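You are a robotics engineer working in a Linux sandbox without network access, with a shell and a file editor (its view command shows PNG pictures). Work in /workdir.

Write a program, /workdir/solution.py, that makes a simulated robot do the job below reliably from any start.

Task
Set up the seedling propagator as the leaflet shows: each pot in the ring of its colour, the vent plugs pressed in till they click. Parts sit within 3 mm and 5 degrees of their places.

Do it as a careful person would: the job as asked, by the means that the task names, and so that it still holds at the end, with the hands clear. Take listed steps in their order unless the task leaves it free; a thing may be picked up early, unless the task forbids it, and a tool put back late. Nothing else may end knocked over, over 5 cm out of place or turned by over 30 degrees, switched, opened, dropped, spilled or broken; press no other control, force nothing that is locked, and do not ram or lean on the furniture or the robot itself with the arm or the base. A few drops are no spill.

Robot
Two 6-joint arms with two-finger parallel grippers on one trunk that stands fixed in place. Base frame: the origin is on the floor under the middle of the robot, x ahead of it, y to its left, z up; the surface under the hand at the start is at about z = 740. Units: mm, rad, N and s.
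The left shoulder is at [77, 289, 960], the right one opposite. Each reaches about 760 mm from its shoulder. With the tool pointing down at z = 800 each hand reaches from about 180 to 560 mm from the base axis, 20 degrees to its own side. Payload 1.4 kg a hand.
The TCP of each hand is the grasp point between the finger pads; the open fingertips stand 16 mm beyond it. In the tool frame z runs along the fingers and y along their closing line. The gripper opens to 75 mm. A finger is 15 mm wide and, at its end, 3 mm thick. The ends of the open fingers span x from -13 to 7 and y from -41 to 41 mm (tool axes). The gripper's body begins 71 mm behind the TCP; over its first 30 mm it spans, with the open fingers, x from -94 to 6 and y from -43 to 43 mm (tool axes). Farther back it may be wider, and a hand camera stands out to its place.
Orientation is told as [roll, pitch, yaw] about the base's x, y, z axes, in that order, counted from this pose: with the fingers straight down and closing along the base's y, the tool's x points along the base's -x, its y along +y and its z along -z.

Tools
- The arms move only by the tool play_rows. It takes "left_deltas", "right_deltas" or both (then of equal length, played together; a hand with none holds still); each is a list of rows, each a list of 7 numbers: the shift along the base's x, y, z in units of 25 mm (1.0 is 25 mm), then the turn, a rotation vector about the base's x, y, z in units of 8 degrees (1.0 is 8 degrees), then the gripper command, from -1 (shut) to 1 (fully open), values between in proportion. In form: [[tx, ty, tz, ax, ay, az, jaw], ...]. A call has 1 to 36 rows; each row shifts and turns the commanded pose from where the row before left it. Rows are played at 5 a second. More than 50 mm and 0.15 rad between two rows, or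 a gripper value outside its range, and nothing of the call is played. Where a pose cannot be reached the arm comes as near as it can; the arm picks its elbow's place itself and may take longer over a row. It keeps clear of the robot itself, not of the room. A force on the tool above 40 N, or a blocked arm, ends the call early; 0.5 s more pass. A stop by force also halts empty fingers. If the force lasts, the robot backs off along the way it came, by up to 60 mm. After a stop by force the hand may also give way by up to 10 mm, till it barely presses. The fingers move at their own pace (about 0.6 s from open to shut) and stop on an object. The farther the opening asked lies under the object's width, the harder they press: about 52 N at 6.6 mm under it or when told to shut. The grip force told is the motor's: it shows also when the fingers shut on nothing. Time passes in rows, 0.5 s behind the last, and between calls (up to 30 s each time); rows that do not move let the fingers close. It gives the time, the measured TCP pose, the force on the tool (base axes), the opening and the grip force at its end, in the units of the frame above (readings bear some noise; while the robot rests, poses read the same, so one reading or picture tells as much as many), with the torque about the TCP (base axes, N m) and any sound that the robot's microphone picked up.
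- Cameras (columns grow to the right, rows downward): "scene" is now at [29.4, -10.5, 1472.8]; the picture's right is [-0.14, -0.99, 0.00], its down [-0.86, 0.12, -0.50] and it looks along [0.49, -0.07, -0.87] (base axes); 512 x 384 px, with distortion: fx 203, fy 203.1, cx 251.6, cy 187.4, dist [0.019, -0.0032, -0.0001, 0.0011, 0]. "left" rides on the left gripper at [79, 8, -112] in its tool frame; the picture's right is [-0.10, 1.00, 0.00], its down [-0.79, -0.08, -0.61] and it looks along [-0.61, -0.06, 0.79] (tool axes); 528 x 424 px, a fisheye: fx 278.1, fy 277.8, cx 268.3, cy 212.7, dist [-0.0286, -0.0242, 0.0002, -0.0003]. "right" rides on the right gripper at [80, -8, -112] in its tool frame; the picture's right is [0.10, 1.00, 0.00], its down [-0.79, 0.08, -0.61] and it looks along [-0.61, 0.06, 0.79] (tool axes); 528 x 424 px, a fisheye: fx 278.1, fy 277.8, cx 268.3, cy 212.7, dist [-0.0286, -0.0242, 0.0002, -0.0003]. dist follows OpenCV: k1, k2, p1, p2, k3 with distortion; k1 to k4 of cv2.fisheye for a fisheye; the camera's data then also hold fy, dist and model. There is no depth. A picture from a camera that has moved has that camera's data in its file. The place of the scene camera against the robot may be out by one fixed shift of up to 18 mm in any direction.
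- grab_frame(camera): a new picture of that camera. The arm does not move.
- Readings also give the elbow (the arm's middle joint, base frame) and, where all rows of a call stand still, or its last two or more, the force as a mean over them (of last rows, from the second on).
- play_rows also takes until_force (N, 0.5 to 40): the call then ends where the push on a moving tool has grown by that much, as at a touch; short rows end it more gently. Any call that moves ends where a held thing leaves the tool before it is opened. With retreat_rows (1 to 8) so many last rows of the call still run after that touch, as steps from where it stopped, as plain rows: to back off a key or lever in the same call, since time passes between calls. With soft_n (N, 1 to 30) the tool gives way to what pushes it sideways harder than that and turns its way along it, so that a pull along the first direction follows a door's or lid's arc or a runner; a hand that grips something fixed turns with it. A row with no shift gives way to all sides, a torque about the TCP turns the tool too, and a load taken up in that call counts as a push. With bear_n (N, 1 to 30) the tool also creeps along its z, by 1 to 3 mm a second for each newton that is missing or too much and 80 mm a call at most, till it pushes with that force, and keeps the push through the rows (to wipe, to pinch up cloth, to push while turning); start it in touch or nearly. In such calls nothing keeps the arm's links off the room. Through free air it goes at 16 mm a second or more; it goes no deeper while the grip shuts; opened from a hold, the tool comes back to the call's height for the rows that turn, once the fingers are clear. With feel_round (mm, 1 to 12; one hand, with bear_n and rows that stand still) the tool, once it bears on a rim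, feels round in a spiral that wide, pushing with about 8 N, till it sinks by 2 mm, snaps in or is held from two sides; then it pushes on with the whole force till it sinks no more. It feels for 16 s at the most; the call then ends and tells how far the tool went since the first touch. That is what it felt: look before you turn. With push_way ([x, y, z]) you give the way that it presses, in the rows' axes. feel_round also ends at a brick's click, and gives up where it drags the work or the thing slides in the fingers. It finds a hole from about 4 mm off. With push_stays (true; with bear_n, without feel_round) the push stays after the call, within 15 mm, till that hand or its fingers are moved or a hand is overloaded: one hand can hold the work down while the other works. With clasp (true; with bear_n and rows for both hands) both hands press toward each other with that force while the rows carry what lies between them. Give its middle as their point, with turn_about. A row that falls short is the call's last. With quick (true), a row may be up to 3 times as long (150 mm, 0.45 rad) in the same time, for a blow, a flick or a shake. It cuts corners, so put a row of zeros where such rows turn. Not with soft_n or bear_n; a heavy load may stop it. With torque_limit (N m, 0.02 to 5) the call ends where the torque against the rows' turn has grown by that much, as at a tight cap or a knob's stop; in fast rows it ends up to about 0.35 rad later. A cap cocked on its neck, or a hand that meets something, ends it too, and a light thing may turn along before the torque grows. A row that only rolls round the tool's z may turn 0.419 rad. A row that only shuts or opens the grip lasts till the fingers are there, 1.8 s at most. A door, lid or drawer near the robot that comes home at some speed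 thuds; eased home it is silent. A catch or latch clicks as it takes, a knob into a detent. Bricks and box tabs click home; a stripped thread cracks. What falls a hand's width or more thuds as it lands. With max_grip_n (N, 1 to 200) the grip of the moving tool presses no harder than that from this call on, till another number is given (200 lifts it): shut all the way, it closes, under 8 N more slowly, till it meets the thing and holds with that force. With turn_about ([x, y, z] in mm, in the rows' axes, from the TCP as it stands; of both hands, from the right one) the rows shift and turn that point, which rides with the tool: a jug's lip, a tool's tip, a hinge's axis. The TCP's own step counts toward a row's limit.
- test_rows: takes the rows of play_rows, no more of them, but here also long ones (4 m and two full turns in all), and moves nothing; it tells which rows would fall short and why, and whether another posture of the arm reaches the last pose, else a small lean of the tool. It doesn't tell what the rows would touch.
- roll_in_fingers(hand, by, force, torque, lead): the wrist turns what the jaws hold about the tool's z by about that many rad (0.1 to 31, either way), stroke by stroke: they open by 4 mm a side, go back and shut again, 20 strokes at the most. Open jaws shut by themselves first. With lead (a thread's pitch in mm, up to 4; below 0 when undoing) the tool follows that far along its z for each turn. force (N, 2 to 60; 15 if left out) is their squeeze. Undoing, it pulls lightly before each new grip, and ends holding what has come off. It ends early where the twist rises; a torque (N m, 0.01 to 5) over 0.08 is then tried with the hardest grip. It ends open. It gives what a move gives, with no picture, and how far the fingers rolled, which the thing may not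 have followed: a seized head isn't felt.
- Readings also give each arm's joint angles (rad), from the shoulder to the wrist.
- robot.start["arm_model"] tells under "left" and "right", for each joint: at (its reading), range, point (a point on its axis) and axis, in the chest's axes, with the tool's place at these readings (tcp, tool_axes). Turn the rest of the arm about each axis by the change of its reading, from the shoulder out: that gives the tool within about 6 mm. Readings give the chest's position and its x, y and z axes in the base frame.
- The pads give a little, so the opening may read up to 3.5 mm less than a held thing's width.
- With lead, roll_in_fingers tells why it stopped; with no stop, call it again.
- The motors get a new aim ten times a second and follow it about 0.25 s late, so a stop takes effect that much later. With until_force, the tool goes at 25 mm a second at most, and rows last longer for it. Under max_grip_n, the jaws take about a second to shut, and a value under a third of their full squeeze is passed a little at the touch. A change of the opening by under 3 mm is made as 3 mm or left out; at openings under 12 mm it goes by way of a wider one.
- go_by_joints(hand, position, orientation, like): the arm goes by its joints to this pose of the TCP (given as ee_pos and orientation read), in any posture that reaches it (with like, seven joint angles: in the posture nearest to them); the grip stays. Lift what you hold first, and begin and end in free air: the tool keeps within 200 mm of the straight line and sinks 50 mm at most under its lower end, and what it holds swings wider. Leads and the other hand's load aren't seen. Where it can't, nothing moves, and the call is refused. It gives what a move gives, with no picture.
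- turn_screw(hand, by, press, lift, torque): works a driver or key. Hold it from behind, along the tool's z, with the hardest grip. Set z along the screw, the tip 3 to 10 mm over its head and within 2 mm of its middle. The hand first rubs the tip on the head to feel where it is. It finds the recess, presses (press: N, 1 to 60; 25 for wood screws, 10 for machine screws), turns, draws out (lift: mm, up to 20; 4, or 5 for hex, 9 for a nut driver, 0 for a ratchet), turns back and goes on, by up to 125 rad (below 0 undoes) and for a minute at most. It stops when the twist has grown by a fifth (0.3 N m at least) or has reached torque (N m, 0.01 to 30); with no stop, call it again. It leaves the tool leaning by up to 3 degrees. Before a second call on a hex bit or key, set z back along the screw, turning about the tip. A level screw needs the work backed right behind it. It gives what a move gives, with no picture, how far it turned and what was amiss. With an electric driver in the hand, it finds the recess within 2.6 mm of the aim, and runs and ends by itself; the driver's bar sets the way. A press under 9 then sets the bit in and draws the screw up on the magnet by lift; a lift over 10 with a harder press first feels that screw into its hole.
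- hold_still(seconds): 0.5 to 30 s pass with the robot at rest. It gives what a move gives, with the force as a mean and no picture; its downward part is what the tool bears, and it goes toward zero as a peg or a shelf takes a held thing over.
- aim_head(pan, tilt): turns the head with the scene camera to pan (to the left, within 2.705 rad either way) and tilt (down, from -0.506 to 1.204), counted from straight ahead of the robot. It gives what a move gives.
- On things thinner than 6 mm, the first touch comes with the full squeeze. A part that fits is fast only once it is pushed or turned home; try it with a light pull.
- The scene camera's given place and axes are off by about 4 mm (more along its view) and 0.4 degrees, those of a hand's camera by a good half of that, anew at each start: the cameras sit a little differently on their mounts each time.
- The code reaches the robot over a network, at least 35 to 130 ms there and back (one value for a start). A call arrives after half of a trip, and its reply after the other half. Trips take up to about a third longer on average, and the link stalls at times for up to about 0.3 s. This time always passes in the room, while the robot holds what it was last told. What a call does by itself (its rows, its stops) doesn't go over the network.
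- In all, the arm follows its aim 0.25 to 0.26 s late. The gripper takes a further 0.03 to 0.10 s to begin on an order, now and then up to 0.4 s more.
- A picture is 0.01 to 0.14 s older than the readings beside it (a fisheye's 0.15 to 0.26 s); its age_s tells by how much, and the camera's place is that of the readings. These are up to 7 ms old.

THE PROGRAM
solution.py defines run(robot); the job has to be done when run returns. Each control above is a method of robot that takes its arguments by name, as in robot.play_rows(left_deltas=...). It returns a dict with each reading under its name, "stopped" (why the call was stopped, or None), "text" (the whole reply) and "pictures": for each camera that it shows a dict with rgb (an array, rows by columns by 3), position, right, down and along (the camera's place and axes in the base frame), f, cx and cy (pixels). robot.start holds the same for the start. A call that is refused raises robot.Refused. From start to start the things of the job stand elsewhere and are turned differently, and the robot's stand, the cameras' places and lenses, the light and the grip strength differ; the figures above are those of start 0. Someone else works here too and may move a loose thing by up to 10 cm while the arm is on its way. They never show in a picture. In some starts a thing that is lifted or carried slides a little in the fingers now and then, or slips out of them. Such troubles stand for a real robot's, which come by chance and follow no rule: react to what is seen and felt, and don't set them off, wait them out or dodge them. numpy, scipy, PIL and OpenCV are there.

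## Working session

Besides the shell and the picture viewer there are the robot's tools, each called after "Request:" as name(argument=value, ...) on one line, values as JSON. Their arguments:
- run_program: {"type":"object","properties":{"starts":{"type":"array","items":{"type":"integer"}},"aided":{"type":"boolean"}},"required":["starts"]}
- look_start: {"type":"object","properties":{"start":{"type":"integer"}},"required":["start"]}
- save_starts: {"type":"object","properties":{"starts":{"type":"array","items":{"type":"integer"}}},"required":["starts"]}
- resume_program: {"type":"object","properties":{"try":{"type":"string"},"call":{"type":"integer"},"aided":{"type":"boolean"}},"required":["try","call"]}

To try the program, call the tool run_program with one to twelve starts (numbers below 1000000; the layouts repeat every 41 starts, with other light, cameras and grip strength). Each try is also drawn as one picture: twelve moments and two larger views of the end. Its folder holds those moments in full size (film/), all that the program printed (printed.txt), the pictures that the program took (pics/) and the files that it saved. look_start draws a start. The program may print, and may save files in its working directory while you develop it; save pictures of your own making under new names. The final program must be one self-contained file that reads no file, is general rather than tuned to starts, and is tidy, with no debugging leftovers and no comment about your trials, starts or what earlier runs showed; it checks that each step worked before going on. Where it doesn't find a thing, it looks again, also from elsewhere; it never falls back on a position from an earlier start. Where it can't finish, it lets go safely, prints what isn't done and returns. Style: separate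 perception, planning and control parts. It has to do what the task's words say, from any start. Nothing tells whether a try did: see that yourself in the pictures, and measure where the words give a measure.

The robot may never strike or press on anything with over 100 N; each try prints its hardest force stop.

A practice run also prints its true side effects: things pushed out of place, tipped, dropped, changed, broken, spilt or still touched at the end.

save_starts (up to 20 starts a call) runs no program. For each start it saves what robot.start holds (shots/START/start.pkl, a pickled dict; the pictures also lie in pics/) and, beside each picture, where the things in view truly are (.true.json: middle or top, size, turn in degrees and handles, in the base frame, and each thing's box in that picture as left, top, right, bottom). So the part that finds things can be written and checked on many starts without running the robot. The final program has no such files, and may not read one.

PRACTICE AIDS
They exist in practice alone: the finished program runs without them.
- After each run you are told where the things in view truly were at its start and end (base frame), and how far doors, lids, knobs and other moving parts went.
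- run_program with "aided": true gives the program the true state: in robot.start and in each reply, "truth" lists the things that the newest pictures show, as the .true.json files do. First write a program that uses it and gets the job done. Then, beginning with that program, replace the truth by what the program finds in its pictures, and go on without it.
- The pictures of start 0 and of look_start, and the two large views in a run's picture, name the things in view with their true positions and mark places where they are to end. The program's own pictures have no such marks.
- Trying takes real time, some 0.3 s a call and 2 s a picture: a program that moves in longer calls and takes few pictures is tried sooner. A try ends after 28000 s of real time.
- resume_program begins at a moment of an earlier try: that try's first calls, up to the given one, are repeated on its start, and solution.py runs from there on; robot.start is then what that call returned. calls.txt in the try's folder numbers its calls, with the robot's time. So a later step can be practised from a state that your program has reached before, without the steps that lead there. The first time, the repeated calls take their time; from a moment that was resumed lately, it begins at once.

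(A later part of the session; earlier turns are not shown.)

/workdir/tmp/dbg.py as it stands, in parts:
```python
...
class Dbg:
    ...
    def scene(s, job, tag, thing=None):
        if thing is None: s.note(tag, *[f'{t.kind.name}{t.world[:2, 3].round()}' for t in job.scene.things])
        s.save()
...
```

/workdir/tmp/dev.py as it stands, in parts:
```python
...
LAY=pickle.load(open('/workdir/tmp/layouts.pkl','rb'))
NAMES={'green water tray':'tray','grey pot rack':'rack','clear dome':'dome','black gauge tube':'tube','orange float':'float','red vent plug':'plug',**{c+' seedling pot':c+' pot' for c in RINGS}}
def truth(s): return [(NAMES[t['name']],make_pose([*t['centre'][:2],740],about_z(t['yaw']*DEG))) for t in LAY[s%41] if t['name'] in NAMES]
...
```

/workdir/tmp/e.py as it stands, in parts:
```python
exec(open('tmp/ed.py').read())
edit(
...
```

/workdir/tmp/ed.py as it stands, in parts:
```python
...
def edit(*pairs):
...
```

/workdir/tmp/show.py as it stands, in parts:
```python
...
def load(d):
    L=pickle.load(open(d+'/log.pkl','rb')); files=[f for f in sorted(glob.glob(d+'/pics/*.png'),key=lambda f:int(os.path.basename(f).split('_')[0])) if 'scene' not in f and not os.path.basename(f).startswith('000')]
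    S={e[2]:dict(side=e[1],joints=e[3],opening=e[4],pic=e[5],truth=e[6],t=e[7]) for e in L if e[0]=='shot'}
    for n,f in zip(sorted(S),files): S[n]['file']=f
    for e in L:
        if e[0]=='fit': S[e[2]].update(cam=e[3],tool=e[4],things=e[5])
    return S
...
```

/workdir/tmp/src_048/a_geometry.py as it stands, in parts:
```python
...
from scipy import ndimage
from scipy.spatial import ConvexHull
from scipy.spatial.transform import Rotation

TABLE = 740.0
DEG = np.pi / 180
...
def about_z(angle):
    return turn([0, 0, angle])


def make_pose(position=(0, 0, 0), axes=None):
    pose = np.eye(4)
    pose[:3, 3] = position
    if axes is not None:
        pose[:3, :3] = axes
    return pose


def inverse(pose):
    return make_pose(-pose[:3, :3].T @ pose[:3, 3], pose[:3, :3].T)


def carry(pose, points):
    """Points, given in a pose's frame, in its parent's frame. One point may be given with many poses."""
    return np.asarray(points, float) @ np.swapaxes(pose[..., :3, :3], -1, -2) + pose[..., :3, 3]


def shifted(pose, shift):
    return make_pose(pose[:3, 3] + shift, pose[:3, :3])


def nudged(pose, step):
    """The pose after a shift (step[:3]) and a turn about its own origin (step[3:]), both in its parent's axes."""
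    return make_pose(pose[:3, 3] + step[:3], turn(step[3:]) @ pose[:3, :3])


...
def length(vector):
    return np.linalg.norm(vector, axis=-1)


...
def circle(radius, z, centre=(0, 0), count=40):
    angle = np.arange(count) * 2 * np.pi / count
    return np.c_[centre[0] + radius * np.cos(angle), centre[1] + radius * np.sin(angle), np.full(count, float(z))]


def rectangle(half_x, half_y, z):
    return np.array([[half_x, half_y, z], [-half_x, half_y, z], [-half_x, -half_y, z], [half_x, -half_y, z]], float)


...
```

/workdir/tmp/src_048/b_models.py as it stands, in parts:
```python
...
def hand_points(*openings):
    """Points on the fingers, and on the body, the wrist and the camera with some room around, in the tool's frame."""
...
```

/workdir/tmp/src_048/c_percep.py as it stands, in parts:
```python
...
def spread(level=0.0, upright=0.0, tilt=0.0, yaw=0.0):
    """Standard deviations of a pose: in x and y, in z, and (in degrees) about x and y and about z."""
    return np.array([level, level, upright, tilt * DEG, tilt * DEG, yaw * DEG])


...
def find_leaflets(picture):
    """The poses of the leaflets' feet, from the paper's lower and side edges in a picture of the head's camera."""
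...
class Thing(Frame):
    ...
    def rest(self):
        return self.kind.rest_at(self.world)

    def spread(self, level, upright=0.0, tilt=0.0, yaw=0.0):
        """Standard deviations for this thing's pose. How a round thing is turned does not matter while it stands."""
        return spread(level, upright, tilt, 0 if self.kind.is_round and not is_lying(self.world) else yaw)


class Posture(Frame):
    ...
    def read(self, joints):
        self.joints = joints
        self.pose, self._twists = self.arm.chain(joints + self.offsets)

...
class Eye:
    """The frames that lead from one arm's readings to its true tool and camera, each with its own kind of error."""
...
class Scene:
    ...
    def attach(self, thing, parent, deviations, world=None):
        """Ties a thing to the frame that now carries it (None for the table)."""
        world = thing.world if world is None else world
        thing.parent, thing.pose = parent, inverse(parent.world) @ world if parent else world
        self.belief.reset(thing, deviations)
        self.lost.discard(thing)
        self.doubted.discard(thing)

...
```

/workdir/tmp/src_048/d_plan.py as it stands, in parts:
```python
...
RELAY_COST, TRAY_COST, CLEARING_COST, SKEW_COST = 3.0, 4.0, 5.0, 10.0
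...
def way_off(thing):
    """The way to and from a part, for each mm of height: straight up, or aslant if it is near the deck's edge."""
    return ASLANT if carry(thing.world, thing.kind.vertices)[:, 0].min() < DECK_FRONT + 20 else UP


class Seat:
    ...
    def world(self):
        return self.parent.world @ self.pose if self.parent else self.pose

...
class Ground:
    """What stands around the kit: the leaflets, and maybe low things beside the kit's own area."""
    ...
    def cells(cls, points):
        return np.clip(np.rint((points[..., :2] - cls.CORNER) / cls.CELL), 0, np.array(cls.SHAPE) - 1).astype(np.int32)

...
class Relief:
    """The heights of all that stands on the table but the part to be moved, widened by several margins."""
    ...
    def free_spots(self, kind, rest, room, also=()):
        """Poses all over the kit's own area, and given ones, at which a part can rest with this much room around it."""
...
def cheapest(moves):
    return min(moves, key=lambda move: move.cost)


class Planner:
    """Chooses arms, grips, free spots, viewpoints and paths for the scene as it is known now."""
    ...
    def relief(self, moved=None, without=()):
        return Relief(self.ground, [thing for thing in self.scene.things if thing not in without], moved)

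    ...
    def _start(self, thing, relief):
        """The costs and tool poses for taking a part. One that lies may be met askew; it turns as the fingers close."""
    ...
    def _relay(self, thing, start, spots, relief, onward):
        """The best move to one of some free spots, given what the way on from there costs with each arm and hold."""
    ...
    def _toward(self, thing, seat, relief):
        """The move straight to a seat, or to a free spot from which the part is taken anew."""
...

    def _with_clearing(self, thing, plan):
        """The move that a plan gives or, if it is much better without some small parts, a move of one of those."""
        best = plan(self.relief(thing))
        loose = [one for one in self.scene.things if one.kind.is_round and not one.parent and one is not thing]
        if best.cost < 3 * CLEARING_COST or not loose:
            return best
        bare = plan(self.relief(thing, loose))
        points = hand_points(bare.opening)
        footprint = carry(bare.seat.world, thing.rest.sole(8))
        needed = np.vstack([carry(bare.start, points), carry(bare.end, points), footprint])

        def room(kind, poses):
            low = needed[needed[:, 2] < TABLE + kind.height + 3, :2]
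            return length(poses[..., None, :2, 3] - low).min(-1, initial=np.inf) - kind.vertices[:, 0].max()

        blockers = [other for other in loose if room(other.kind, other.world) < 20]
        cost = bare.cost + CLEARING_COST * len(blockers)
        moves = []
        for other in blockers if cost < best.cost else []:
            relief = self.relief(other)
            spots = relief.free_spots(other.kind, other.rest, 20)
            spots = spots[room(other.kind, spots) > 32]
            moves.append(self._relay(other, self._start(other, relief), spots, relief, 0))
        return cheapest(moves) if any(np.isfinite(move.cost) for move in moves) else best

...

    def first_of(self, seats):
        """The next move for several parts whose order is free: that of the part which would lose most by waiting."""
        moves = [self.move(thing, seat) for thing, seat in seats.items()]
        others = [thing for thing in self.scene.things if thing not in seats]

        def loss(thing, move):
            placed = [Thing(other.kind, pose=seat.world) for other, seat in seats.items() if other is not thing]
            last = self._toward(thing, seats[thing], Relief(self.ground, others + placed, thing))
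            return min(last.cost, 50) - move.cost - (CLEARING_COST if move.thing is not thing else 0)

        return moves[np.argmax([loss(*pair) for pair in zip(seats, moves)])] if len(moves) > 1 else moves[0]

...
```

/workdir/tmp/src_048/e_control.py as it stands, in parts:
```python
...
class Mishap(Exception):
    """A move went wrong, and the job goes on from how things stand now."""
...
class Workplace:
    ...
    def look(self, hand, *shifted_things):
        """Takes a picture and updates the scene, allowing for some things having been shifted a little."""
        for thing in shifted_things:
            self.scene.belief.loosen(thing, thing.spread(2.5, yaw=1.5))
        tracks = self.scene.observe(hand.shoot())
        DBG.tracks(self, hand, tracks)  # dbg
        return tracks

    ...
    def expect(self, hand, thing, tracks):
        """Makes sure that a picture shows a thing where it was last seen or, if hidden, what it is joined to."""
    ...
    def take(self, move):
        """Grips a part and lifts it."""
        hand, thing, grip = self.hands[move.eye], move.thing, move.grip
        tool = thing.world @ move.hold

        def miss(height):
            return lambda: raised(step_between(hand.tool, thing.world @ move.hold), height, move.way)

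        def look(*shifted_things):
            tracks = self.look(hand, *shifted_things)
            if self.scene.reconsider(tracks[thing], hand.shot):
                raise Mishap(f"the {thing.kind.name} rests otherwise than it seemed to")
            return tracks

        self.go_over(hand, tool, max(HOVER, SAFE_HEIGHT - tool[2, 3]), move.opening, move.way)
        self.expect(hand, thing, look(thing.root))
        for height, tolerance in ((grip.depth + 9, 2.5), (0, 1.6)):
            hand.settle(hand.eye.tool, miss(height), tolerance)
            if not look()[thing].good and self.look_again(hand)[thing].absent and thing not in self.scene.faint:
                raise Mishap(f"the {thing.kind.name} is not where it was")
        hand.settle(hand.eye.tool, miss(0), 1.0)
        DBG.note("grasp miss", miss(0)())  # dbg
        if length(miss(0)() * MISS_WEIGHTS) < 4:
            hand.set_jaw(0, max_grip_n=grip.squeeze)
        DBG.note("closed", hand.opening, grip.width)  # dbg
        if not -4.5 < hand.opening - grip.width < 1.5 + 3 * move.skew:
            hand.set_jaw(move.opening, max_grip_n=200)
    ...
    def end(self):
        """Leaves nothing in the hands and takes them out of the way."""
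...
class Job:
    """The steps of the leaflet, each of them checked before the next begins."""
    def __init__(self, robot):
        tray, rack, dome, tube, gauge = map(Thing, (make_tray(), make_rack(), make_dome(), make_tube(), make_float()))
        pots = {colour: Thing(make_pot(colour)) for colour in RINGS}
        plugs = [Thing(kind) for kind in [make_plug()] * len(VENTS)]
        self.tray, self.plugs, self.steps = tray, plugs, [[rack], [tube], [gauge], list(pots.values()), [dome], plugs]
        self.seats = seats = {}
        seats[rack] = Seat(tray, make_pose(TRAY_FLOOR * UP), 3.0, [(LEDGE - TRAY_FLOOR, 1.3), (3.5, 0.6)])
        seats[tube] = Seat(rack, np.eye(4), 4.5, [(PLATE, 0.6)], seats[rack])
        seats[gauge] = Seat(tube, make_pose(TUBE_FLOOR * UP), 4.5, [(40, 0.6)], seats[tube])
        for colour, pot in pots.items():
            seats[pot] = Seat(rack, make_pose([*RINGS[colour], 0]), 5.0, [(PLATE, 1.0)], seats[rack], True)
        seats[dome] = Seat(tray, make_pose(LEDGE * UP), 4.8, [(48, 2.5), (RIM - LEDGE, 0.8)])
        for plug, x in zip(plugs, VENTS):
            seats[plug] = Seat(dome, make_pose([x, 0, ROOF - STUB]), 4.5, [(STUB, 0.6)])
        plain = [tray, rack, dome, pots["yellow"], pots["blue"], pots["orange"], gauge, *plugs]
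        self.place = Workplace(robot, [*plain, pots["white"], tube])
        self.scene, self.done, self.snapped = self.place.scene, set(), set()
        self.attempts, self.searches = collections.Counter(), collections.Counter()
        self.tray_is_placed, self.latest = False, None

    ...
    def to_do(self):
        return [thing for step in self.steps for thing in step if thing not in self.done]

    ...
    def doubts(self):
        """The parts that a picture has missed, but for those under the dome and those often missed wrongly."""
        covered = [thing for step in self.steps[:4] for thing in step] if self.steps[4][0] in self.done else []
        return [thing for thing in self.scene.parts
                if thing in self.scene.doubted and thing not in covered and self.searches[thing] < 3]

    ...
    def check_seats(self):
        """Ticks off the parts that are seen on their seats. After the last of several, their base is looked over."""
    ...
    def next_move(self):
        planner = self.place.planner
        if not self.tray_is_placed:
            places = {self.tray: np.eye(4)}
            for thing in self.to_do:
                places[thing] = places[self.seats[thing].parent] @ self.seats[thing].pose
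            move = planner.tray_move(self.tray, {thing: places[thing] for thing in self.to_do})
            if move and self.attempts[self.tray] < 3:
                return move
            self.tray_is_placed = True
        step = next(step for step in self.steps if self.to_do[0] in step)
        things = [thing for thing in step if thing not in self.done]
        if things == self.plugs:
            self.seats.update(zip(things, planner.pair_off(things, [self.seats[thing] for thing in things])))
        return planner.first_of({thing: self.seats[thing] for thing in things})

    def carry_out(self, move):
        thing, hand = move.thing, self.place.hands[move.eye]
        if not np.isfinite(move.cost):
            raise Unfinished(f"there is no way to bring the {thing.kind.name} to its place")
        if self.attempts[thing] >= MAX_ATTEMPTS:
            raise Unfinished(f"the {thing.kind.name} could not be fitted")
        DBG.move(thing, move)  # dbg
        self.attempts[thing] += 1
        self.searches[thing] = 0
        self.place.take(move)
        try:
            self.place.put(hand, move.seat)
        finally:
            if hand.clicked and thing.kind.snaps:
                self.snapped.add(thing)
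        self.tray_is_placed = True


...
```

```bash
cd /workdir && export OMP_NUM_THREADS=1 OPENBLAS_NUM_THREADS=1 && cat tmp/dev.py | head -40; cat > tmp/moved.py <<'E'
import glob,pickle,numpy as np,re
for d in sorted(glob.glob('runs/0[2-5]*_start*')):
    try: L=pickle.load(open(d+'/log.pkl','rb'))
    except Exception: continue
    txt=open(d+'/dbg.txt',errors='ignore').read()
    moves=[(float(m[1]),m[2]) for m in re.finditer(r'([\d.]+) MOVE (\w+(?: pot)?)',txt)]
    first={}; seen=set()
    for e in L:
        if e[0]!='shot': continue
        for t in e[6] or []:
            n=t['name']; key={'green water tray':'tray','grey pot rack':'rack','clear dome':'dome','black gauge tube':'tube','orange float':'float'}.get(n) or (n.split()[0]+' pot' if 'seedling pot' in n else None)
            if not key: continue
            c=np.array(t['centre']); 
            if key not in first: first[key]=(c,e[7],t['yaw'])
            c0,t0,y0=first[key]
            if np.linalg.norm(c-c0)>15 and key not in seen:
                seen.add(key)
                # not yet gripped
                closed=[float(m[1]) for m in re.finditer(r'([\d.]+) closed',txt)]
                gripped=any([k for tt,k in moves if tt<=tc][-1]==key for tc in closed if tc<=e[7]+0.1)
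                if not gripped and abs(c[2]-c0[2])<3: print(d[5:],key,c0[:2].round(),c[:2].round(),round(np.linalg.norm(c-c0)),'dyaw',t['yaw']-y0,'between',round(t0),round(e[7]),'during',[k for tt,k in moves if tt<=e[7]][-2:])
            elif key not in seen: first[key]=(c0,e[7],y0)
E
python tmp/moved.py
```

```text
import os,glob,pickle,json,sys,time
for _f in sorted(glob.glob(os.environ.get('SRC','/workdir/src')+'/[a-z]_*.py')): exec(compile(open(_f).read(),_f,'exec'))
sys.path.insert(0,'/workdir/tmp'); from mont import mont
np.set_printoptions(precision=2,suppress=True,linewidth=170)
LAY=pickle.load(open('/workdir/tmp/layouts.pkl','rb'))
NAMES={'green water tray':'tray','grey pot rack':'rack','clear dome':'dome','black gauge tube':'tube','orange float':'float','red vent plug':'plug',**{c+' seedling pot':c+' pot' for c in RINGS}}
def truth(s): return [(NAMES[t['name']],make_pose([*t['centre'][:2],740],about_z(t['yaw']*DEG))) for t in LAY[s%41] if t['name'] in NAMES]
def cam_of(p): return make_pose(p['position'],turn(turn_vector(np.array([p['right'],p['down'],p['along']],float).T)))
def tool_of(r,s): return make_pose(r[s+'_ee_pos'],Rotation.from_euler('xyz',r[s+'_orientation']).as_matrix()@FINGERS_DOWN)
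def dots(rgb,uvs,scale=2,box=None):
    im=cv2.resize(rgb.astype(np.uint8)[...,::-1],None,fx=scale,fy=scale,interpolation=cv2.INTER_CUBIC)
    for uv,col in uvs:
        for u in uv:
            if np.all(np.abs(u)<2000): cv2.circle(im,tuple(np.round(((u+0.5)*scale-0.5)*16).astype(int)),10,col,-1,cv2.LINE_AA,4)
    if box is not None: im=im[max(0,int(box[1]*scale)):int(box[3]*scale),max(0,int(box[0]*scale)):int(box[2]*scale)]
    return im
023_start1 tray [ 525. -190.] [ 543. -191.] 18 dyaw 0.0 between 184 191 during ['rack']
023_start17 tray [601.   8.] [618.   8.] 17 dyaw 0.0 between 219 226 during ['rack']
023_start28 orange pot [ 244. -411.] [ 262. -330.] 83 dyaw -6.0 between 618 626 during ['blue pot', 'orange pot']
026_start11 blue pot [ 236. -248.] [ 269. -323.] 82 dyaw 1.0 between 560 569 during ['float', 'blue pot']
028_start0 tray [534.  18.] [464.  21.] 70 dyaw 0.0 between 97 102 during ['tray']
028_start5 orange pot [488. -72.] [457.  10.] 88 dyaw 2.0 between 428 438 during ['rack', 'tube']
029_start43 orange pot [ 410. -322.] [ 357. -300.] 57 dyaw -1.0 between 326 329 during ['yellow pot', 'orange pot']
030_start3 blue pot [ 349. -322.] [ 259. -297.] 93 dyaw -1.0 between 180 201 during ['tube', 'blue pot']
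031_start10 rack [ 453. -261.] [ 513. -292.] 68 dyaw -7.0 between 381 385 during ['plug', 'rack']
032_start10 orange pot [248. -41.] [302. -55.] 56 dyaw -2.0 between 186 207 during ['tube', 'orange pot']
034_start90 blue pot [ 419. -153.] [ 343. -146.] 76 dyaw 3.0 between 330 340 during ['float', 'blue pot']
039_start205 rack [ 478. -238.] [ 552. -287.] 89 dyaw -1.0 between 142 144 during ['tray', 'rack']
040_start0 tray [534.  18.] [478. -25.] 71 dyaw -1.0 between 95 100 during ['tray']
040_start210 orange pot [488. -72.] [ 433. -144.] 91 dyaw -1.0 between 450 477 during ['rack', 'tray']
041_start220 blue pot [ 521. -293.] [ 530. -218.] 76 dyaw -5.0 between 339 356 during ['float', 'blue pot']
041_start222 white pot [ 506. -177.] [460. -97.] 92 dyaw -6.0 between 306 316 during ['float', 'white pot']
041_start224 dome [445. 259.] [499. 235.] 59 dyaw -4.0 between 138 157 during ['rack', 'tube']
042_start229 blue pot [ 535. -123.] [ 588. -152.] 60 dyaw 3.0 between 487 491 during ['yellow pot', 'blue pot']
042_start230 orange pot [ 537. -120.] [ 597. -127.] 60 dyaw -1.0 between 411 419 during ['white pot', 'orange pot']
044_start255 orange pot [ 273. -236.] [ 261. -306.] 71 dyaw -1.0 between 347 352 during ['yellow pot', 'orange pot']
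044_start258 orange pot [ 359. -382.] [ 278. -430.] 94 dyaw -2.0 between 414 421 during ['float', 'orange pot']
044_start259 blue pot [ 460. -324.] [ 385. -372.] 89 dyaw 4.0 between 298 307 during ['float', 'orange pot']
047_start75 orange pot [ 442. -239.] [ 373. -294.] 88 dyaw -4.0 between 253 262 during ['float', 'orange pot']
052_start77 dome [344. 205.] [372. 162.] 51 dyaw -1.0 between 161 182 during ['rack', 'float']
052_start80 blue pot [ 283. -283.] [ 223. -257.] 65 dyaw -3.0 between 489 492 during ['white pot', 'blue pot']
```

```bash
cd /workdir && export OMP_NUM_THREADS=1 OPENBLAS_NUM_THREADS=1 && python - <<'E'
import pickle,json,glob
exec(open('tmp/dev.py').read())
print(type(LAY), LAY[34][0])
for n in (30,31,32,33,35,36,37,38,39,40):
    T=[]
    for f in glob.glob(f'shots/{n}/pics/*.true.json'):
        j=json.load(open(f)); j=j if isinstance(j,list) else next(v for v in j.values() if isinstance(v,list))
        for t in j:
            if t['name'] in NAMES and not any(t['name']==u['name'] and np.linalg.norm(np.subtract(t['centre'],u['centre']))<5 for u in T): T.append(t)
    print(n,len(T)); LAY[n]=T
pickle.dump(LAY,open('tmp/layouts.pkl','wb'))
E
sed -n 155,172p src/c_percep.py; sed -n 1,98p src/b_models.py
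```

```text
<class 'dict'> {'name': 'green water tray', 'centre': [283.0, -178.0, 757.0], 'yaw': 78.0}
30 11
31 11
32 11
33 11
35 11
36 11
37 11
38 11
39 11
40 11
class Thing(Frame):
    def __init__(self, kind, parent=None, pose=np.eye(4)):
        super().__init__(parent, pose)
        self.kind = kind

    @property
    def middle(self):
        return carry(self.world, self.kind.hull.centre)

    @property
    def rest(self):
        return self.kind.rest_at(self.world)

    def spread(self, level, upright=0.0, tilt=0.0, yaw=0.0):
        """Standard deviations for this thing's pose. How a round thing is turned does not matter while it stands."""
        return spread(level, upright, tilt, 0 if self.kind.is_round and not is_lying(self.world) else yaw)




class Grip:
    """A way to hold a part: where, along which line and how hard the fingers close, and how low their tips go."""

    def __init__(self, place, azimuth, width, low, top, squeeze=200, cost=0.0):
        self.place, self.azimuth, self.width, self.low, self.top = place, azimuth, width, low, top
        self.squeeze, self.cost, self.depth = squeeze, cost, top - low

    def opening(self, gap):
        return min(round(self.width + gap), WIDEST)

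    def extra_gap(self, skew):
        """How much wider the part is for fingers that come askew."""
        return (self.width + FINGER_WIDTH * abs(np.sin(skew))) / np.cos(skew) - self.width

    def tool(self, tilt):
        """The tool's pose in the part's frame, leaning by the tilt about the closing line."""
        axes = about_z(self.azimuth - np.pi / 2) @ about_y(-tilt) @ FINGERS_DOWN
        height = self.low + 7 * (np.cos(tilt) + abs(np.sin(tilt)))
        return make_pose(np.r_[self.place, height] - axes @ PAD_MIDDLE, axes)


class Rest:
    """A way in which a part rests on the table: its pose in a level frame below its origin, and grips in that frame."""

    def __init__(self, vertices, leaning, grips):
        vertices = vertices @ about_y(leaning).T
        self.pose, self.grips = make_pose(-vertices[:, 2].min() * UP, about_y(leaning)), grips
        self.bounds = np.c_[vertices.min(0), vertices.max(0)][:2]
        self.lies, self.is_upturned = is_lying(self.pose), leaning == np.pi

    def sole(self, margin):
        """Points all over the part's footprint, widened by a margin, in the part's frame."""
        xs, ys = (np.linspace(low, high, int((high - low) / 18) + 2) for low, high in self.bounds + [-margin, margin])
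        return carry(inverse(self.pose), list(itertools.product(xs, ys, [0])))

    def below(self, pose):
        """The pose in which a part that is about in this attitude comes to rest."""
        way = pose[:2, 2] if self.lies else (pose @ inverse(self.pose))[:2, 0]
        return make_pose([*pose[:2, 3], TABLE], about_z(np.arctan2(way[1], way[0]))) @ self.pose


class Kind:
    """The shape of a part. Its frame has the origin in the middle of its foot, x along its length and z up.

    The bulk is what the hand keeps clear of, the veil a clear shell that dims what lies behind it, and the backdrops
    are coloured faces against which another part of that colour does not show.
    """

    def __init__(self, name, solids, marks=(), grips=(), is_round=False, *, bulk=None, veil=None, backdrops=(),
                 snaps=False):
        self.name, self.solids, self.marks, self.is_round = name, solids, marks, is_round
        self.bulk, self.veil, self.backdrops, self.snaps = bulk or solids, veil, backdrops, snaps
        self.vertices = np.vstack([solid.vertices for solid in solids])
        self.hull = box(*np.c_[self.vertices.min(0), self.vertices.max(0)])
        self.height, self.is_flat = self.vertices[:, 2].max(), bool(backdrops)
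        self.rests = [Rest(self.vertices, 0, grips)]
        self.turns = np.array([make_pose(axes=about_z(a * DEG)) for a in range(0, 360, 15 if is_round else 180)])

    def may_lie(self, leaning, *waists):
        """Adds that the part may lie on its side, where it is gripped across at one of some heights, the first best."""
        rest, upright = Rest(self.vertices, leaning * DEG, []), self.rests[0].grips[0]
        for rank, (x, y, z) in enumerate(carry(rest.pose, np.outer(waists, UP))):
            rest.grips += [Grip((x, y), side * np.pi / 2, upright.width, low, 2 * z, upright.squeeze, cost + 8 * rank)
                           for side in (1, -1) for low, cost in ((max(z - 10, 1.8), 0), (0.8 * z, 2))]
        self.rests.append(rest)
        return self

    def may_stand_on_head(self, low, top):
        self.rests.append(Rest(self.vertices, np.pi, [Grip((0, 0), 0, self.rests[0].grips[0].width, low, top)]))
        return self

    def rest_at(self, pose):
        return min(self.rests, key=lambda rest: abs(lean(rest.pose) - lean(pose)))

    def edges(self, eye, spacing):
        """The edge points that the part does not hide itself: places, directions, outward ways and colours."""
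        found = []
        for solid in (solid for solid in self.solids if solid.colour):
            points, ways = along_line(solid.outline(eye), eye, spacing)
            outward = unit(np.cross(ways, points - eye))
            outward *= np.sign(((points - solid.centre) * outward).sum(1))[:, None]
            beside, keep = points + 0.8 * outward, np.ones(len(points), bool)
            for other in (other for other in self.solids if other is not solid):
                if other.colour == solid.colour:
                    keep &= ~other.blocks(eye, eye + 3 * (beside - eye), 0)
                elif not other.clear and not solid.clear:
                    keep &= ~other.blocks(eye, beside, 0)
            found.append((points[keep], ways[keep], outward[keep], np.full(keep.sum(), COLOURS.index(solid.colour))))
        for mark in (mark for mark in self.marks if mark.shows_from(eye)):
            points, ways = along_line(mark.corners, eye, spacing)
            outward = np.cross(ways, UP)
            keep = np.sign(mark.facing) * (unit(eye - points) * outward).sum(1) >= abs(mark.facing)
            for other in (other for other in self.solids if not other.clear):
                keep &= ~other.blocks(eye, points + 3.5 * unit(eye - points), 0.3)
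            outward = outward if mark.inside else -outward
            found.append((points[keep], ways[keep], outward[keep], np.full(keep.sum(), COLOURS.index(mark.colour))))
```

```bash
cd /workdir && export OMP_NUM_THREADS=1 OPENBLAS_NUM_THREADS=1 && cat > tmp/fuzzlib.py <<'E'
# planner-only simulation with one loose part shifted by someone
exec(open('/workdir/tmp/dev.py').read())
import types
DBG=types.SimpleNamespace(note=lambda *a:None,move=lambda *a:None)
@functools.lru_cache(None)
def start_of(n):
    st=pickle.load(open(f'/workdir/shots/{n}/start.pkl','rb')); return st,find_leaflets(st['pictures']['scene'])
def make_job(n):
    st,leaf=start_of(n); job=Job(types.SimpleNamespace(start=st)); T=truth(n)
    for t in job.scene.parts:
        k=next(i for i,(m,_) in enumerate(T) if m==t.kind.name); job.scene.attach(t,None,spread(1),T.pop(k)[1])
    job.place.planner=Planner(job.scene,list(job.place.hands),leaf); return job
def foot(t,pose):
    lo,hi=t.kind.vertices.min(0),t.kind.vertices.max(0)
    return np.float32(carry(pose,circle(hi[0]+2,0,count=16) if t.kind.is_round else rectangle(hi[0]+2,hi[1]+2,0))[:,:2])
def shove(job,t,rng,n):
    P=np.array([p[:2,3] for _,p in truth(n)]); dish=[u['centre'] for u in LAY[n] if 'dish' in u['name']]
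    for _ in range(60):
        a=rng.uniform(0,7); pose=shifted(t.world,rng.uniform(45,100)*np.array([np.cos(a),np.sin(a),0]))@make_pose(axes=about_z(rng.uniform(-7,7)*DEG)); F=foot(t,pose)
        if F[:,0].min()<max(P[:,0].min()-50,152) or F[:,0].max()>P[:,0].max()+110 or F[:,1].max()>P[:,1].max()+90 or F[:,1].min()<P[:,1].min()-90: continue
        if job.place.planner.ground.fixed[tuple(Ground.cells(F).T)].max()>TABLE: continue
        if all(cv2.intersectConvexConvex(F,foot(o,o.world))[0]<=0 for o in job.scene.things if o is not t and not o.parent): return pose
def finish(job,out,limit=26,until=None):
    for _ in range(limit):
        job.check_seats()
        if not job.to_do or until and until(job): return True
        m=job.next_move(); t=m.thing
        out.append(f'{t.kind.name[:2]}:{m.eye.arm.side[0]}{m.grip.width}/{round(np.degrees(np.arcsin(-m.hold[2,0])))}({m.cost:.1f})'+('' if m.seat.parent else '>'))
        if not np.isfinite(m.cost): return False
        job.scene.attach(t,m.seat.parent,spread(1),m.end@inverse(m.hold)); job.attempts[t]+=1; job.tray_is_placed=True
        if m.seat.parent and t.kind.snaps: job.snapped.add(t)
    return False
def stage(job,thing):
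    """seats all that comes before a thing"""
    for step in job.steps:
        if thing in step: return
        for t in step: job.scene.attach(t,job.seats[t].parent,spread(1),job.seats[t].world); job.done.add(t)
E
cat > tmp/fuzz.py <<'E'
exec(open('/workdir/tmp/fuzzlib.py').read())
part,secs=int(sys.argv[1]),float(sys.argv[2]); rng=np.random.default_rng(part); t0=time.time(); N=0; cases=[]
while time.time()-t0<secs:
    n=int(rng.integers(41)); job=make_job(n); pl=job.place.planner; parts=job.scene.parts; base=[t.world for t in parts]
    for k,t in enumerate(parts):
        for u,p in zip(parts,base): job.scene.attach(u,None,spread(1),p)
        pose=shove(job,t,rng,n)
        if pose is None: continue
        t.pose=pose; N+=1
        for step in job.steps:
            for u in step:
                if length(u.world[:2,3]-pose[:2,3])>260: continue
                c=lambda w:pl._start(u,pl.relief(u,w))[0].min()
                if c([])<25: continue
                small=[o for o in parts if o.kind.is_round and not o.parent and o is not u]
                why='small' if c(small)<25 else 'dome' if c(small+[parts[2]])<25 else 'tray' if c([o for o in parts if o is not u])<25 else 'reach'
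                cases.append((n,k,pose,parts.index(u),why)); print(n,t.kind.name,pose[:2,3].round(),'->',u.kind.name,u.world[:2,3].round(),why,flush=True)
            for u in step: job.scene.attach(u,job.seats[u].parent,spread(1),job.seats[u].world)
print('samples',N); pickle.dump(cases,open(f'/workdir/tmp/cases{part}.pkl','wb'))
E
(python tmp/fuzz.py 0 300 > tmp/z0.txt 2>&1 &); python tmp/fuzz.py 1 300 > tmp/z1.txt 2>&1; sleep 8; tail -qn1 tmp/z0.txt tmp/z1.txt; cat tmp/z0.txt tmp/z1.txt | awk '{print $NF}' | sort | uniq -c; cat tmp/z0.txt tmp/z1.txt | grep -v "small$" | sort -n | head -70
```

```text
samples 704
samples 693
      1 693
      1 704
      9 dome
      5 reach
     15 small
samples 693
samples 704
7 float [423. 167.] -> float [423. 167.] dome
11 plug [208. -22.] -> plug [208. -22.] dome
11 plug [264.  15.] -> plug [264.  15.] dome
11 tray [331.  -5.] -> plug [219.  73.] dome
11 tray [343.  -1.] -> plug [219.  73.] dome
11 tube [283. 213.] -> tube [283. 213.] dome
13 plug [542. -15.] -> plug [542. -15.] dome
13 plug [600. -91.] -> plug [600. -91.] dome
13 plug [651. -77.] -> plug [651. -77.] dome
13 plug [711. -37.] -> plug [711. -37.] reach
15 plug [766. 174.] -> plug [766. 174.] reach
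22 plug [732. -37.] -> plug [732. -37.] reach
22 plug [744. -88.] -> plug [744. -88.] reach
22 plug [748. -84.] -> plug [748. -84.] reach
```

```bash
cd /workdir && export OMP_NUM_THREADS=1 OPENBLAS_NUM_THREADS=1 && cat > tmp/c77.py <<'E'
exec(open('/workdir/tmp/fuzzlib.py').read())
for dx in (0,-2,-4,-6):
    job=make_job(36); P={t.kind.name:t for t in job.scene.parts}; pl=job.place.planner; stage(job,P['tube']); job.tray_is_placed=True
    P['dome'].pose=make_pose([373,167.7,740],about_z(171*DEG)); P['float'].pose=make_pose([368,92,740]); P['tube'].pose=make_pose([200+dx,146,740])
    u=P['tube']; small=[o for o in job.scene.parts if o.kind.is_round and not o.parent and o is not u]
    print(dx,way_off(u),[pl._start(u,pl.relief(u,w))[0].min(1).round(1) for w in ([],small,small+[P['dome']],[o for o in P.values() if o is not u])])
    out=[]; print(finish(job,out,until=lambda j:u in j.done),*out)
E
python tmp/c77.py; grep -a "survey" -A1 runs/052_start77/dbg.txt | cut -c1-600; sed -n 198,298p src/b_models.py | grep -n -A28 "def hand_"
```

```text
0 [0. 0. 1.] [array([inf, inf]), array([inf, inf]), array([1. , 1.4]), array([1. , 1.4])]
False tu:l22/-50(inf)
-2 [0. 0. 1.] [array([inf, inf]), array([inf, inf]), array([1.2, 1.4]), array([1.2, 1.4])]
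False tu:l22/-50(inf)
-4 [0. 0. 1.] [array([inf, inf]), array([inf, inf]), array([1.2, 2. ]), array([1.2, 2. ])]
False tu:l22/-50(inf)
-6 [0. 0. 1.] [array([inf, inf]), array([inf, inf]), array([1.2, 2.1]), array([1.2, 2.1])]
False tu:l22/-50(inf)
  64.6 survey tray[357. -43.] rack[ 526. -407.] dome[344. 205.] yellow pot[ 255. -249.] blue pot[ 306. -448.] orange pot[ 207. -324.] float[308.  84.] plug[507. -88.] plug[232. 318.] white pot[ 281. -344.] tube[199. 146.]
  64.6 MOVE rack right w 7 tilt 15 cost 0.17 from [ 526. -407.  740.] to [357. -43. 744.] skew 0 cpu 79
18:def hand_kind(opening):
19-    """The fingers and the gripper's body in the tool's frame."""
20-    solids = [box((-94, 8), (-60, 60), (-101, -68))]
21-    for side, cuts in itertools.product((1, -1), (FINGER_CUTS[:2], FINGER_CUTS[1:3], FINGER_CUTS[2:])):
22-        corners = [(x, side * (opening / 2 + y), z) for z, *xs, thick in cuts for x in xs for y in (0, thick)]
23-        solids.append(Solid(corners))
24-    return Kind("hand", solids)
25-
26-
27-@functools.lru_cache(maxsize=None)
28:def hand_points(*openings):
29-    """Points on the fingers, and on the body, the wrist and the camera with some room around, in the tool's frame."""
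30-    points = []
31-    for opening, z in itertools.product(openings, (15, 11, 6, 0, -8, -18, -30, -42)):
32-        back, front, thick = (np.interp(-z, -FINGER_CUTS[:, 0], FINGER_CUTS[:, k]) for k in (1, 2, 3))
33-        points += [(x, side * (opening / 2 + y), z) for x in np.linspace(back, front, 3) for y in (0, thick)
34-                   for side in (1, -1)]
35-    points += [(x, y, z) for x, z in np.linspace([-97, -55], [12, -63], 5) for y in np.linspace(-60, 60, 6)]
36-    points += itertools.product([-100, 12], np.linspace(-60, 60, 6), [-105])
37-    points += itertools.product([5], [-30, 0, 30], [-140, -180, -220, -260])
38-    points += [(x, y, z) for x, y, _ in circle(90, 0, (-44, 0), 14)[3:12] for z in (-132, -200)]
39-    points += [(87 + x, y, z - 122) for x, z, _ in circle(25, 0, count=8) for y in (-28, 0, 28)]
40-    return np.array(points, float)
41-
42-
43-class Arm:
44-    """The kinematics of one arm."""
45-    LIMITS = np.array([[-2.583, -1.536, 0.42, -1.536, 0.035, -2.059], [3.019, 2.059, 3.054, 1.536, 3.107, 2.059]]).T
46-    STIFFNESS = 1000 * np.array([80.0, 80, 80, 10, 10, 10])
47-    SHOULDER, UPPER, FORE, WRIST, TOOL = 20, 264, np.array([245, 0, 60]), 74, np.array([44, 0, 166.3])
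48-    FLANGE = np.array([[0, 0, 1], [0, 1, 0], [-1, 0, 0]], float)
49-
50-    def __init__(self, side):
51-        self.side, self.sign = side, 1 if side == "left" else -1
52-        self.base = np.array([60.0, 300 * self.sign, 960])
53-
54-    def chain(self, joints):
55-        """The tool's pose, and the twist that each joint gives it (velocity at the origin, then the axis)."""
56-        ways = np.array([[0, 0, -self.sign], [0, 1, 0], [0, 1, 0], [0, 1, 0], [0, 0, self.sign], [-self.sign, 0, 0]])
```

```bash
cd /workdir && export OMP_NUM_THREADS=1 OPENBLAS_NUM_THREADS=1 && python - <<'E'
exec(open('tmp/ed.py').read())
s=open('src/d_plan.py').read()
old=s[s.index("    def _with_clearing("):s.index("    def first_of(")]
new='''    def _clearing(self, bare, others, limit):
        """A move of one of the other parts out of the way of a bare move, which ignores them; None if it is no gain."""
        points = hand_points(bare.opening)
        footprint = carry(bare.seat.world, bare.thing.rest.sole(8))
        needed = np.vstack([carry(bare.start, points), carry(bare.end, points), footprint])

        def room(other, poses):
            low = needed[needed[:, 2] < max(other.world[2, 3], TABLE) + other.kind.height + 3, :2]
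            sole = other.rest.sole(0) @ np.swapaxes(poses[..., :2, :3], -1, -2) + poses[..., None, :2, 3]
            return KDTree(low).query(sole)[0].min(-1)

        blockers, moves = [other for other in others if room(other, other.world) < 20], []
        for other in blockers if bare.cost + CLEARING_COST * len(blockers) < limit else []:
            relief = self.relief(other)
            spots = relief.free_spots(other.kind, other.rest, 20)
            moves.append(self._relay(other, self._start(other, relief), spots[room(other, spots) > 30], relief, 0))
        return cheapest(moves) if any(np.isfinite(move.cost) for move in moves) else None

    def move(self, thing, seat):
        """The next move on a part's way to its seat, or of a small part that hinders it or, if need be, of the dome."""
        best = self._toward(thing, seat, self.relief(thing))
        others = [other for other in self.scene.things if other is not thing]
        small = [other for other in others if other.kind.is_round and not other.parent]
        dome = [other for other in others if other.kind.name == "dome"]
        for cleared, bearable in ((small, 3 * CLEARING_COST), (small + dome, np.inf)):
            if cleared and best.cost >= bearable:
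                bare = self._toward(thing, seat, self.relief(thing, cleared))
                if move := self._clearing(bare, cleared, best.cost):
                    return move
        return best

    def before_covering(self, dome, seat, things):
        """A move of one of some parts that would be hard to take with the dome on its seat, or None."""
        for thing in things:
            covered = Relief(self.ground, [*self.scene.things, Thing(dome.kind, pose=seat.world)], thing)
            start = self._start(thing, self.relief(thing))
            if self._start(thing, covered)[0].min() > start[0].min() + 2 * CLEARING_COST:
                move = self._relay(thing, start, covered.free_spots(thing.kind, thing.rest, 30), covered, 0)
                if np.isfinite(move.cost):
                    return move
        return None

'''
edit((old,new),
("from scipy.spatial import ConvexHull\n","from scipy.spatial import ConvexHull, KDTree\n"),
("""        if things == self.plugs:
""","""        if things == [self.dome] and (move := planner.before_covering(self.dome, self.seats[self.dome], self.to_do[1:])):
            return move
        if things == self.plugs:
"""),
("""        self.tray, self.plugs, self.steps = tray, plugs, [[rack], [tube], [gauge], list(pots.values()), [dome], plugs]
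""","""        self.tray, self.dome, self.plugs = tray, dome, plugs
        self.steps = [[rack], [tube], [gauge], list(pots.values()), [dome], plugs]
"""),
("if self.steps[4][0] in self.done else []","if self.dome in self.done else []"),
("""        self.searches[thing] = 0
        self.place.take(move)
""","""        self.searches[thing] = 0
        self.done.discard(thing)
        self.place.take(move)
"""),
("""        tool = thing.world @ move.hold

        def miss(height):""","""        tool, unsure = thing.world @ move.hold, self.scene.doubted | self.scene.faint | {thing}

        def miss(height):"""),
("""        self.expect(hand, thing, look(thing.root))
""","""        self.expect(hand, thing, look(thing.root))
        if missed := [other for other in self.scene.doubted - unsure if not other.parent]:
            raise Mishap(f"the {missed[0].kind.name} is not where it was")
"""),
)
edit(("""        if things == [self.dome] and (move := planner.before_covering(self.dome, self.seats[self.dome], self.to_do[1:])):
            return move
""","""        if things == [self.dome]:
            if move := planner.before_covering(self.dome, self.seats[self.dome], self.to_do[1:]):
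                return move
"""))
E
sed -i 's/job.attempts\[t\]+=1;/job.attempts[t]+=1; job.done.discard(t);/' tmp/fuzzlib.py
python build.py; grep -v "# dbg" src/*.py -h | awk 'length>120'; python tmp/c77.py
cat > tmp/cases.py <<'E'
exec(open('/workdir/tmp/fuzzlib.py').read())
for f in sys.argv[1:]:
  for n,k,pose,j,why in pickle.load(open(f,'rb')):
    if why=='reach': continue
    for late in ([0,1] if why=='dome' else [0]):
        job=make_job(n); parts=job.scene.parts; u=parts[j]; t0=time.time()
        if k==0 or not late: parts[k].pose=pose
        if late: stage(job,u); job.tray_is_placed=True
        if late and k and parts[k] not in job.done: parts[k].pose=pose
        out=[]; ok=finish(job,out,until=lambda job:u in job.done)
        print(n,parts[k].kind.name,u.kind.name,why,'late'*late,'OK' if ok else 'FAIL',round(time.time()-t0),*[o for i,o in enumerate(out) if '>' in o or i==len(out)-1],flush=True)
E
(python tmp/cases.py tmp/cases0.pkl > tmp/z0.txt 2>&1 &); python tmp/cases.py tmp/cases1.pkl > tmp/z1.txt 2>&1; sleep 20; cat tmp/z0.txt tmp/z1.txt
```

```text
2391 lines
0 [0. 0. 1.] [array([inf, inf]), array([inf, inf]), array([1. , 1.4]), array([1. , 1.4])]
True fl:l12/10(4.0)> do:r13/30(4.5)> tu:l22/-30(5.6)> tu:l22/0(0.5)
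-2 [0. 0. 1.] [array([inf, inf]), array([inf, inf]), array([1.2, 1.4]), array([1.2, 1.4])]
True fl:l12/10(4.0)> do:r13/30(4.5)> tu:l22/-30(5.8)> tu:l22/0(0.5)
-4 [0. 0. 1.] [array([inf, inf]), array([inf, inf]), array([1.2, 2. ]), array([1.2, 2. ])]
True fl:l12/10(4.0)> do:r13/30(4.5)> tu:l22/-30(5.8)> tu:l22/0(0.5)
-6 [0. 0. 1.] [array([inf, inf]), array([inf, inf]), array([1.2, 2.1]), array([1.2, 2.1])]
True fl:l12/10(4.0)> do:r13/30(4.5)> tu:l22/-30(5.9)> tu:l22/0(0.5)
26 yellow pot rack small  OK 13 wh:r42/10(3.3)> ra:r16/45(28.3)> ra:r26/40(7.9)
11 tray plug dome  OK 8 pl:l28/-20(5.7)> pl:l28/10(0.0)
11 tray plug dome late OK 16 do:r47/10(3.4)> pl:l28/-20(4.7)> pl:r28/10(0.0)
26 orange pot rack small  OK 11 wh:r42/10(3.3)> or:r42/15(3.6)> ra:r16/45(19.8)> ra:r7/10(0.2)
26 white pot rack small  OK 11 or:r42/10(3.4)> wh:r42/20(3.7)> ra:r16/45(19.8)> ra:r7/10(0.2)
13 plug plug dome  OK 13 wh:r42/50(8.1)> pl:r28/40(6.0)> do:l47/35(9.1)> pl:r28/5(0.2)
13 plug plug dome late OK 15 do:r47/10(3.4)> pl:r28/40(5.9)> pl:r28/25(1.2)
13 plug plug dome  OK 11 wh:r42/50(8.1)> pl:r28/20(4.0)> do:l47/45(10.4)> pl:r28/15(0.1)
13 plug plug dome late OK 12 do:r47/10(3.3)> pl:r28/20(4.0)> pl:r28/20(0.5)
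26 yellow pot rack small  OK 13 wh:r42/10(3.3)> ra:r16/45(20.2)> ra:r7/20(0.5)
26 orange pot rack small  OK 10 wh:r42/10(3.3)> ra:r16/45(20.2)> ra:r7/15(0.3)
26 yellow pot rack small  OK 10 wh:r42/10(3.3)> ra:r16/45(20.2)> ra:r7/25(0.7)
26 orange pot rack small  OK 11 wh:r42/10(3.3)> or:r42/25(4.2)> ra:r16/45(19.8)> ra:r7/10(0.2)
26 white pot rack small  OK 10 or:r42/10(3.4)> wh:r42/20(3.6)> ra:r16/45(19.8)> ra:r7/10(0.2)
11 plug plug dome  OK 8 pl:l28/-15(6.3)> pl:r28/15(0.9)
11 plug plug dome late OK 14 do:r13/10(3.4)> pl:l28/-15(5.8)> pl:r28/10(0.8)
7 float float dome  OK 9 do:l13/15(3.2)> fl:l12/20(0.3)
7 float float dome late OK 3 do:l13/15(3.2)> fl:l12/20(0.3)
13 plug plug dome  OK 11 wh:r42/50(8.1)> pl:r28/25(3.9)> do:l47/35(9.1)> pl:r28/15(0.1)
13 plug plug dome late OK 10 do:r47/10(3.4)> pl:r28/25(4.2)> pl:r28/20(0.5)
37 dome orange pot small  OK 8 tu:l22/-20(4.9)> or:r42/-30(6.2)> or:r42/15(0.2)
37 yellow pot orange pot small  OK 9 tu:l22/-20(4.9)> or:r42/-30(5.4)> or:r42/15(0.2)
37 blue pot orange pot small  OK 13 tu:l22/-20(4.9)> or:r42/-30(5.4)> or:r42/15(0.2)
37 white pot white pot small  OK 23 tu:l22/-20(4.9)> or:r42/-30(6.3)> wh:r42/-45(7.1)> wh:r42/20(0.5)
11 tray plug dome  OK 9 pl:l28/-20(5.7)> pl:l28/10(0.0)
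11 tray plug dome late OK 14 do:r13/10(3.4)> pl:l28/-15(5.2)> pl:r28/10(0.0)
11 plug plug dome  OK 7 pl:r28/10(4.2)> pl:r28/5(0.1)
11 plug plug dome late OK 15 do:r13/10(3.4)> pl:r28/-5(4.4)> pl:r28/0(0.5)
11 tube tube dome  OK 8 do:l13/10(3.1)> tu:l22/10(0.2)
11 tube tube dome late OK 3 do:l13/10(3.1)> tu:l22/10(0.2)
37 dome orange pot small  OK 10 tu:l22/-20(4.9)> or:r42/-30(5.7)> or:r42/15(0.2)
37 yellow pot orange pot small  OK 9 tu:l22/-20(4.9)> or:r42/-30(5.4)> or:r42/15(0.2)
37 blue pot orange pot small  OK 9 tu:l22/-20(4.9)> or:r42/-30(5.4)> or:r42/15(0.2)
```

```bash
cd /workdir && export OMP_NUM_THREADS=1 OPENBLAS_NUM_THREADS=1 && cat > tmp/fuzz2.py <<'E'
exec(open('/workdir/tmp/fuzzlib.py').read())
seed,secs=int(sys.argv[1]),float(sys.argv[2]); t0=time.time(); only=list(map(int,sys.argv[3:])) or list(range(41))
def case(seed):
    rng=np.random.default_rng(seed); n=only[seed%len(only)]; job=make_job(n); parts=job.scene.parts
    for eye in job.place.hands:
        eye.base.pose=nudged(np.eye(4),rng.normal(size=6)*spread(2,2)); eye.posture.offsets=eye.posture.offsets+rng.normal(size=6)*Eye.SAG*0.7; eye.posture.read(eye.posture.joints)
    for t in parts: t.pose=shifted(t.pose,rng.normal(size=3)*[2,2,0])
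    t=parts[rng.choice([0,1,1,2,2,3,4,5,9,10,6])]; pose=shove(job,t,rng,n)
    if pose is not None: t.pose=pose
    return n,job,t
if __name__=='__main__':
  while time.time()-t0<secs:
    n,job,t=case(seed); at=t.pose[:2,3].round(); out=[]; ok=finish(job,out)
    print(seed,n,t.kind.name,at,'OK' if ok else 'FAIL',len(out),*(out if not ok else [o for o in out if '>' in o]),flush=True); seed+=1
E
grep -n -A18 "^class Posture" src/c_percep.py; (nice -n 10 python tmp/fuzz2.py 1000 1100 > tmp/z2.txt 2>&1 &); sleep 30; cat tmp/z2.txt; python tmp/smoke.py 028_start6 30 2 | tail -1
```

```text
173:class Posture(Frame):
174-    """The tool's pose as the joints' readings give it, with offsets for the sag that the motors do not see."""
175-
176-    def __init__(self, arm, parent):
177-        super().__init__(parent)
178-        self.arm, self.joints, self.offsets = arm, np.zeros(6), np.zeros(6)
179-
180-    def read(self, joints):
181-        self.joints = joints
182-        self.pose, self._twists = self.arm.chain(joints + self.offsets)
183-
184-    def move_by(self, step):
185-        self.offsets = self.offsets + step
186-        self.read(self.joints)
187-
188-    def twists(self):
189-        return self._twists
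190-
191-
1000 16 dome [619. 191.] OK 10
1001 17 blue pot [ 284. -396.] OK 11 ye:r42/10(4.1)>
```

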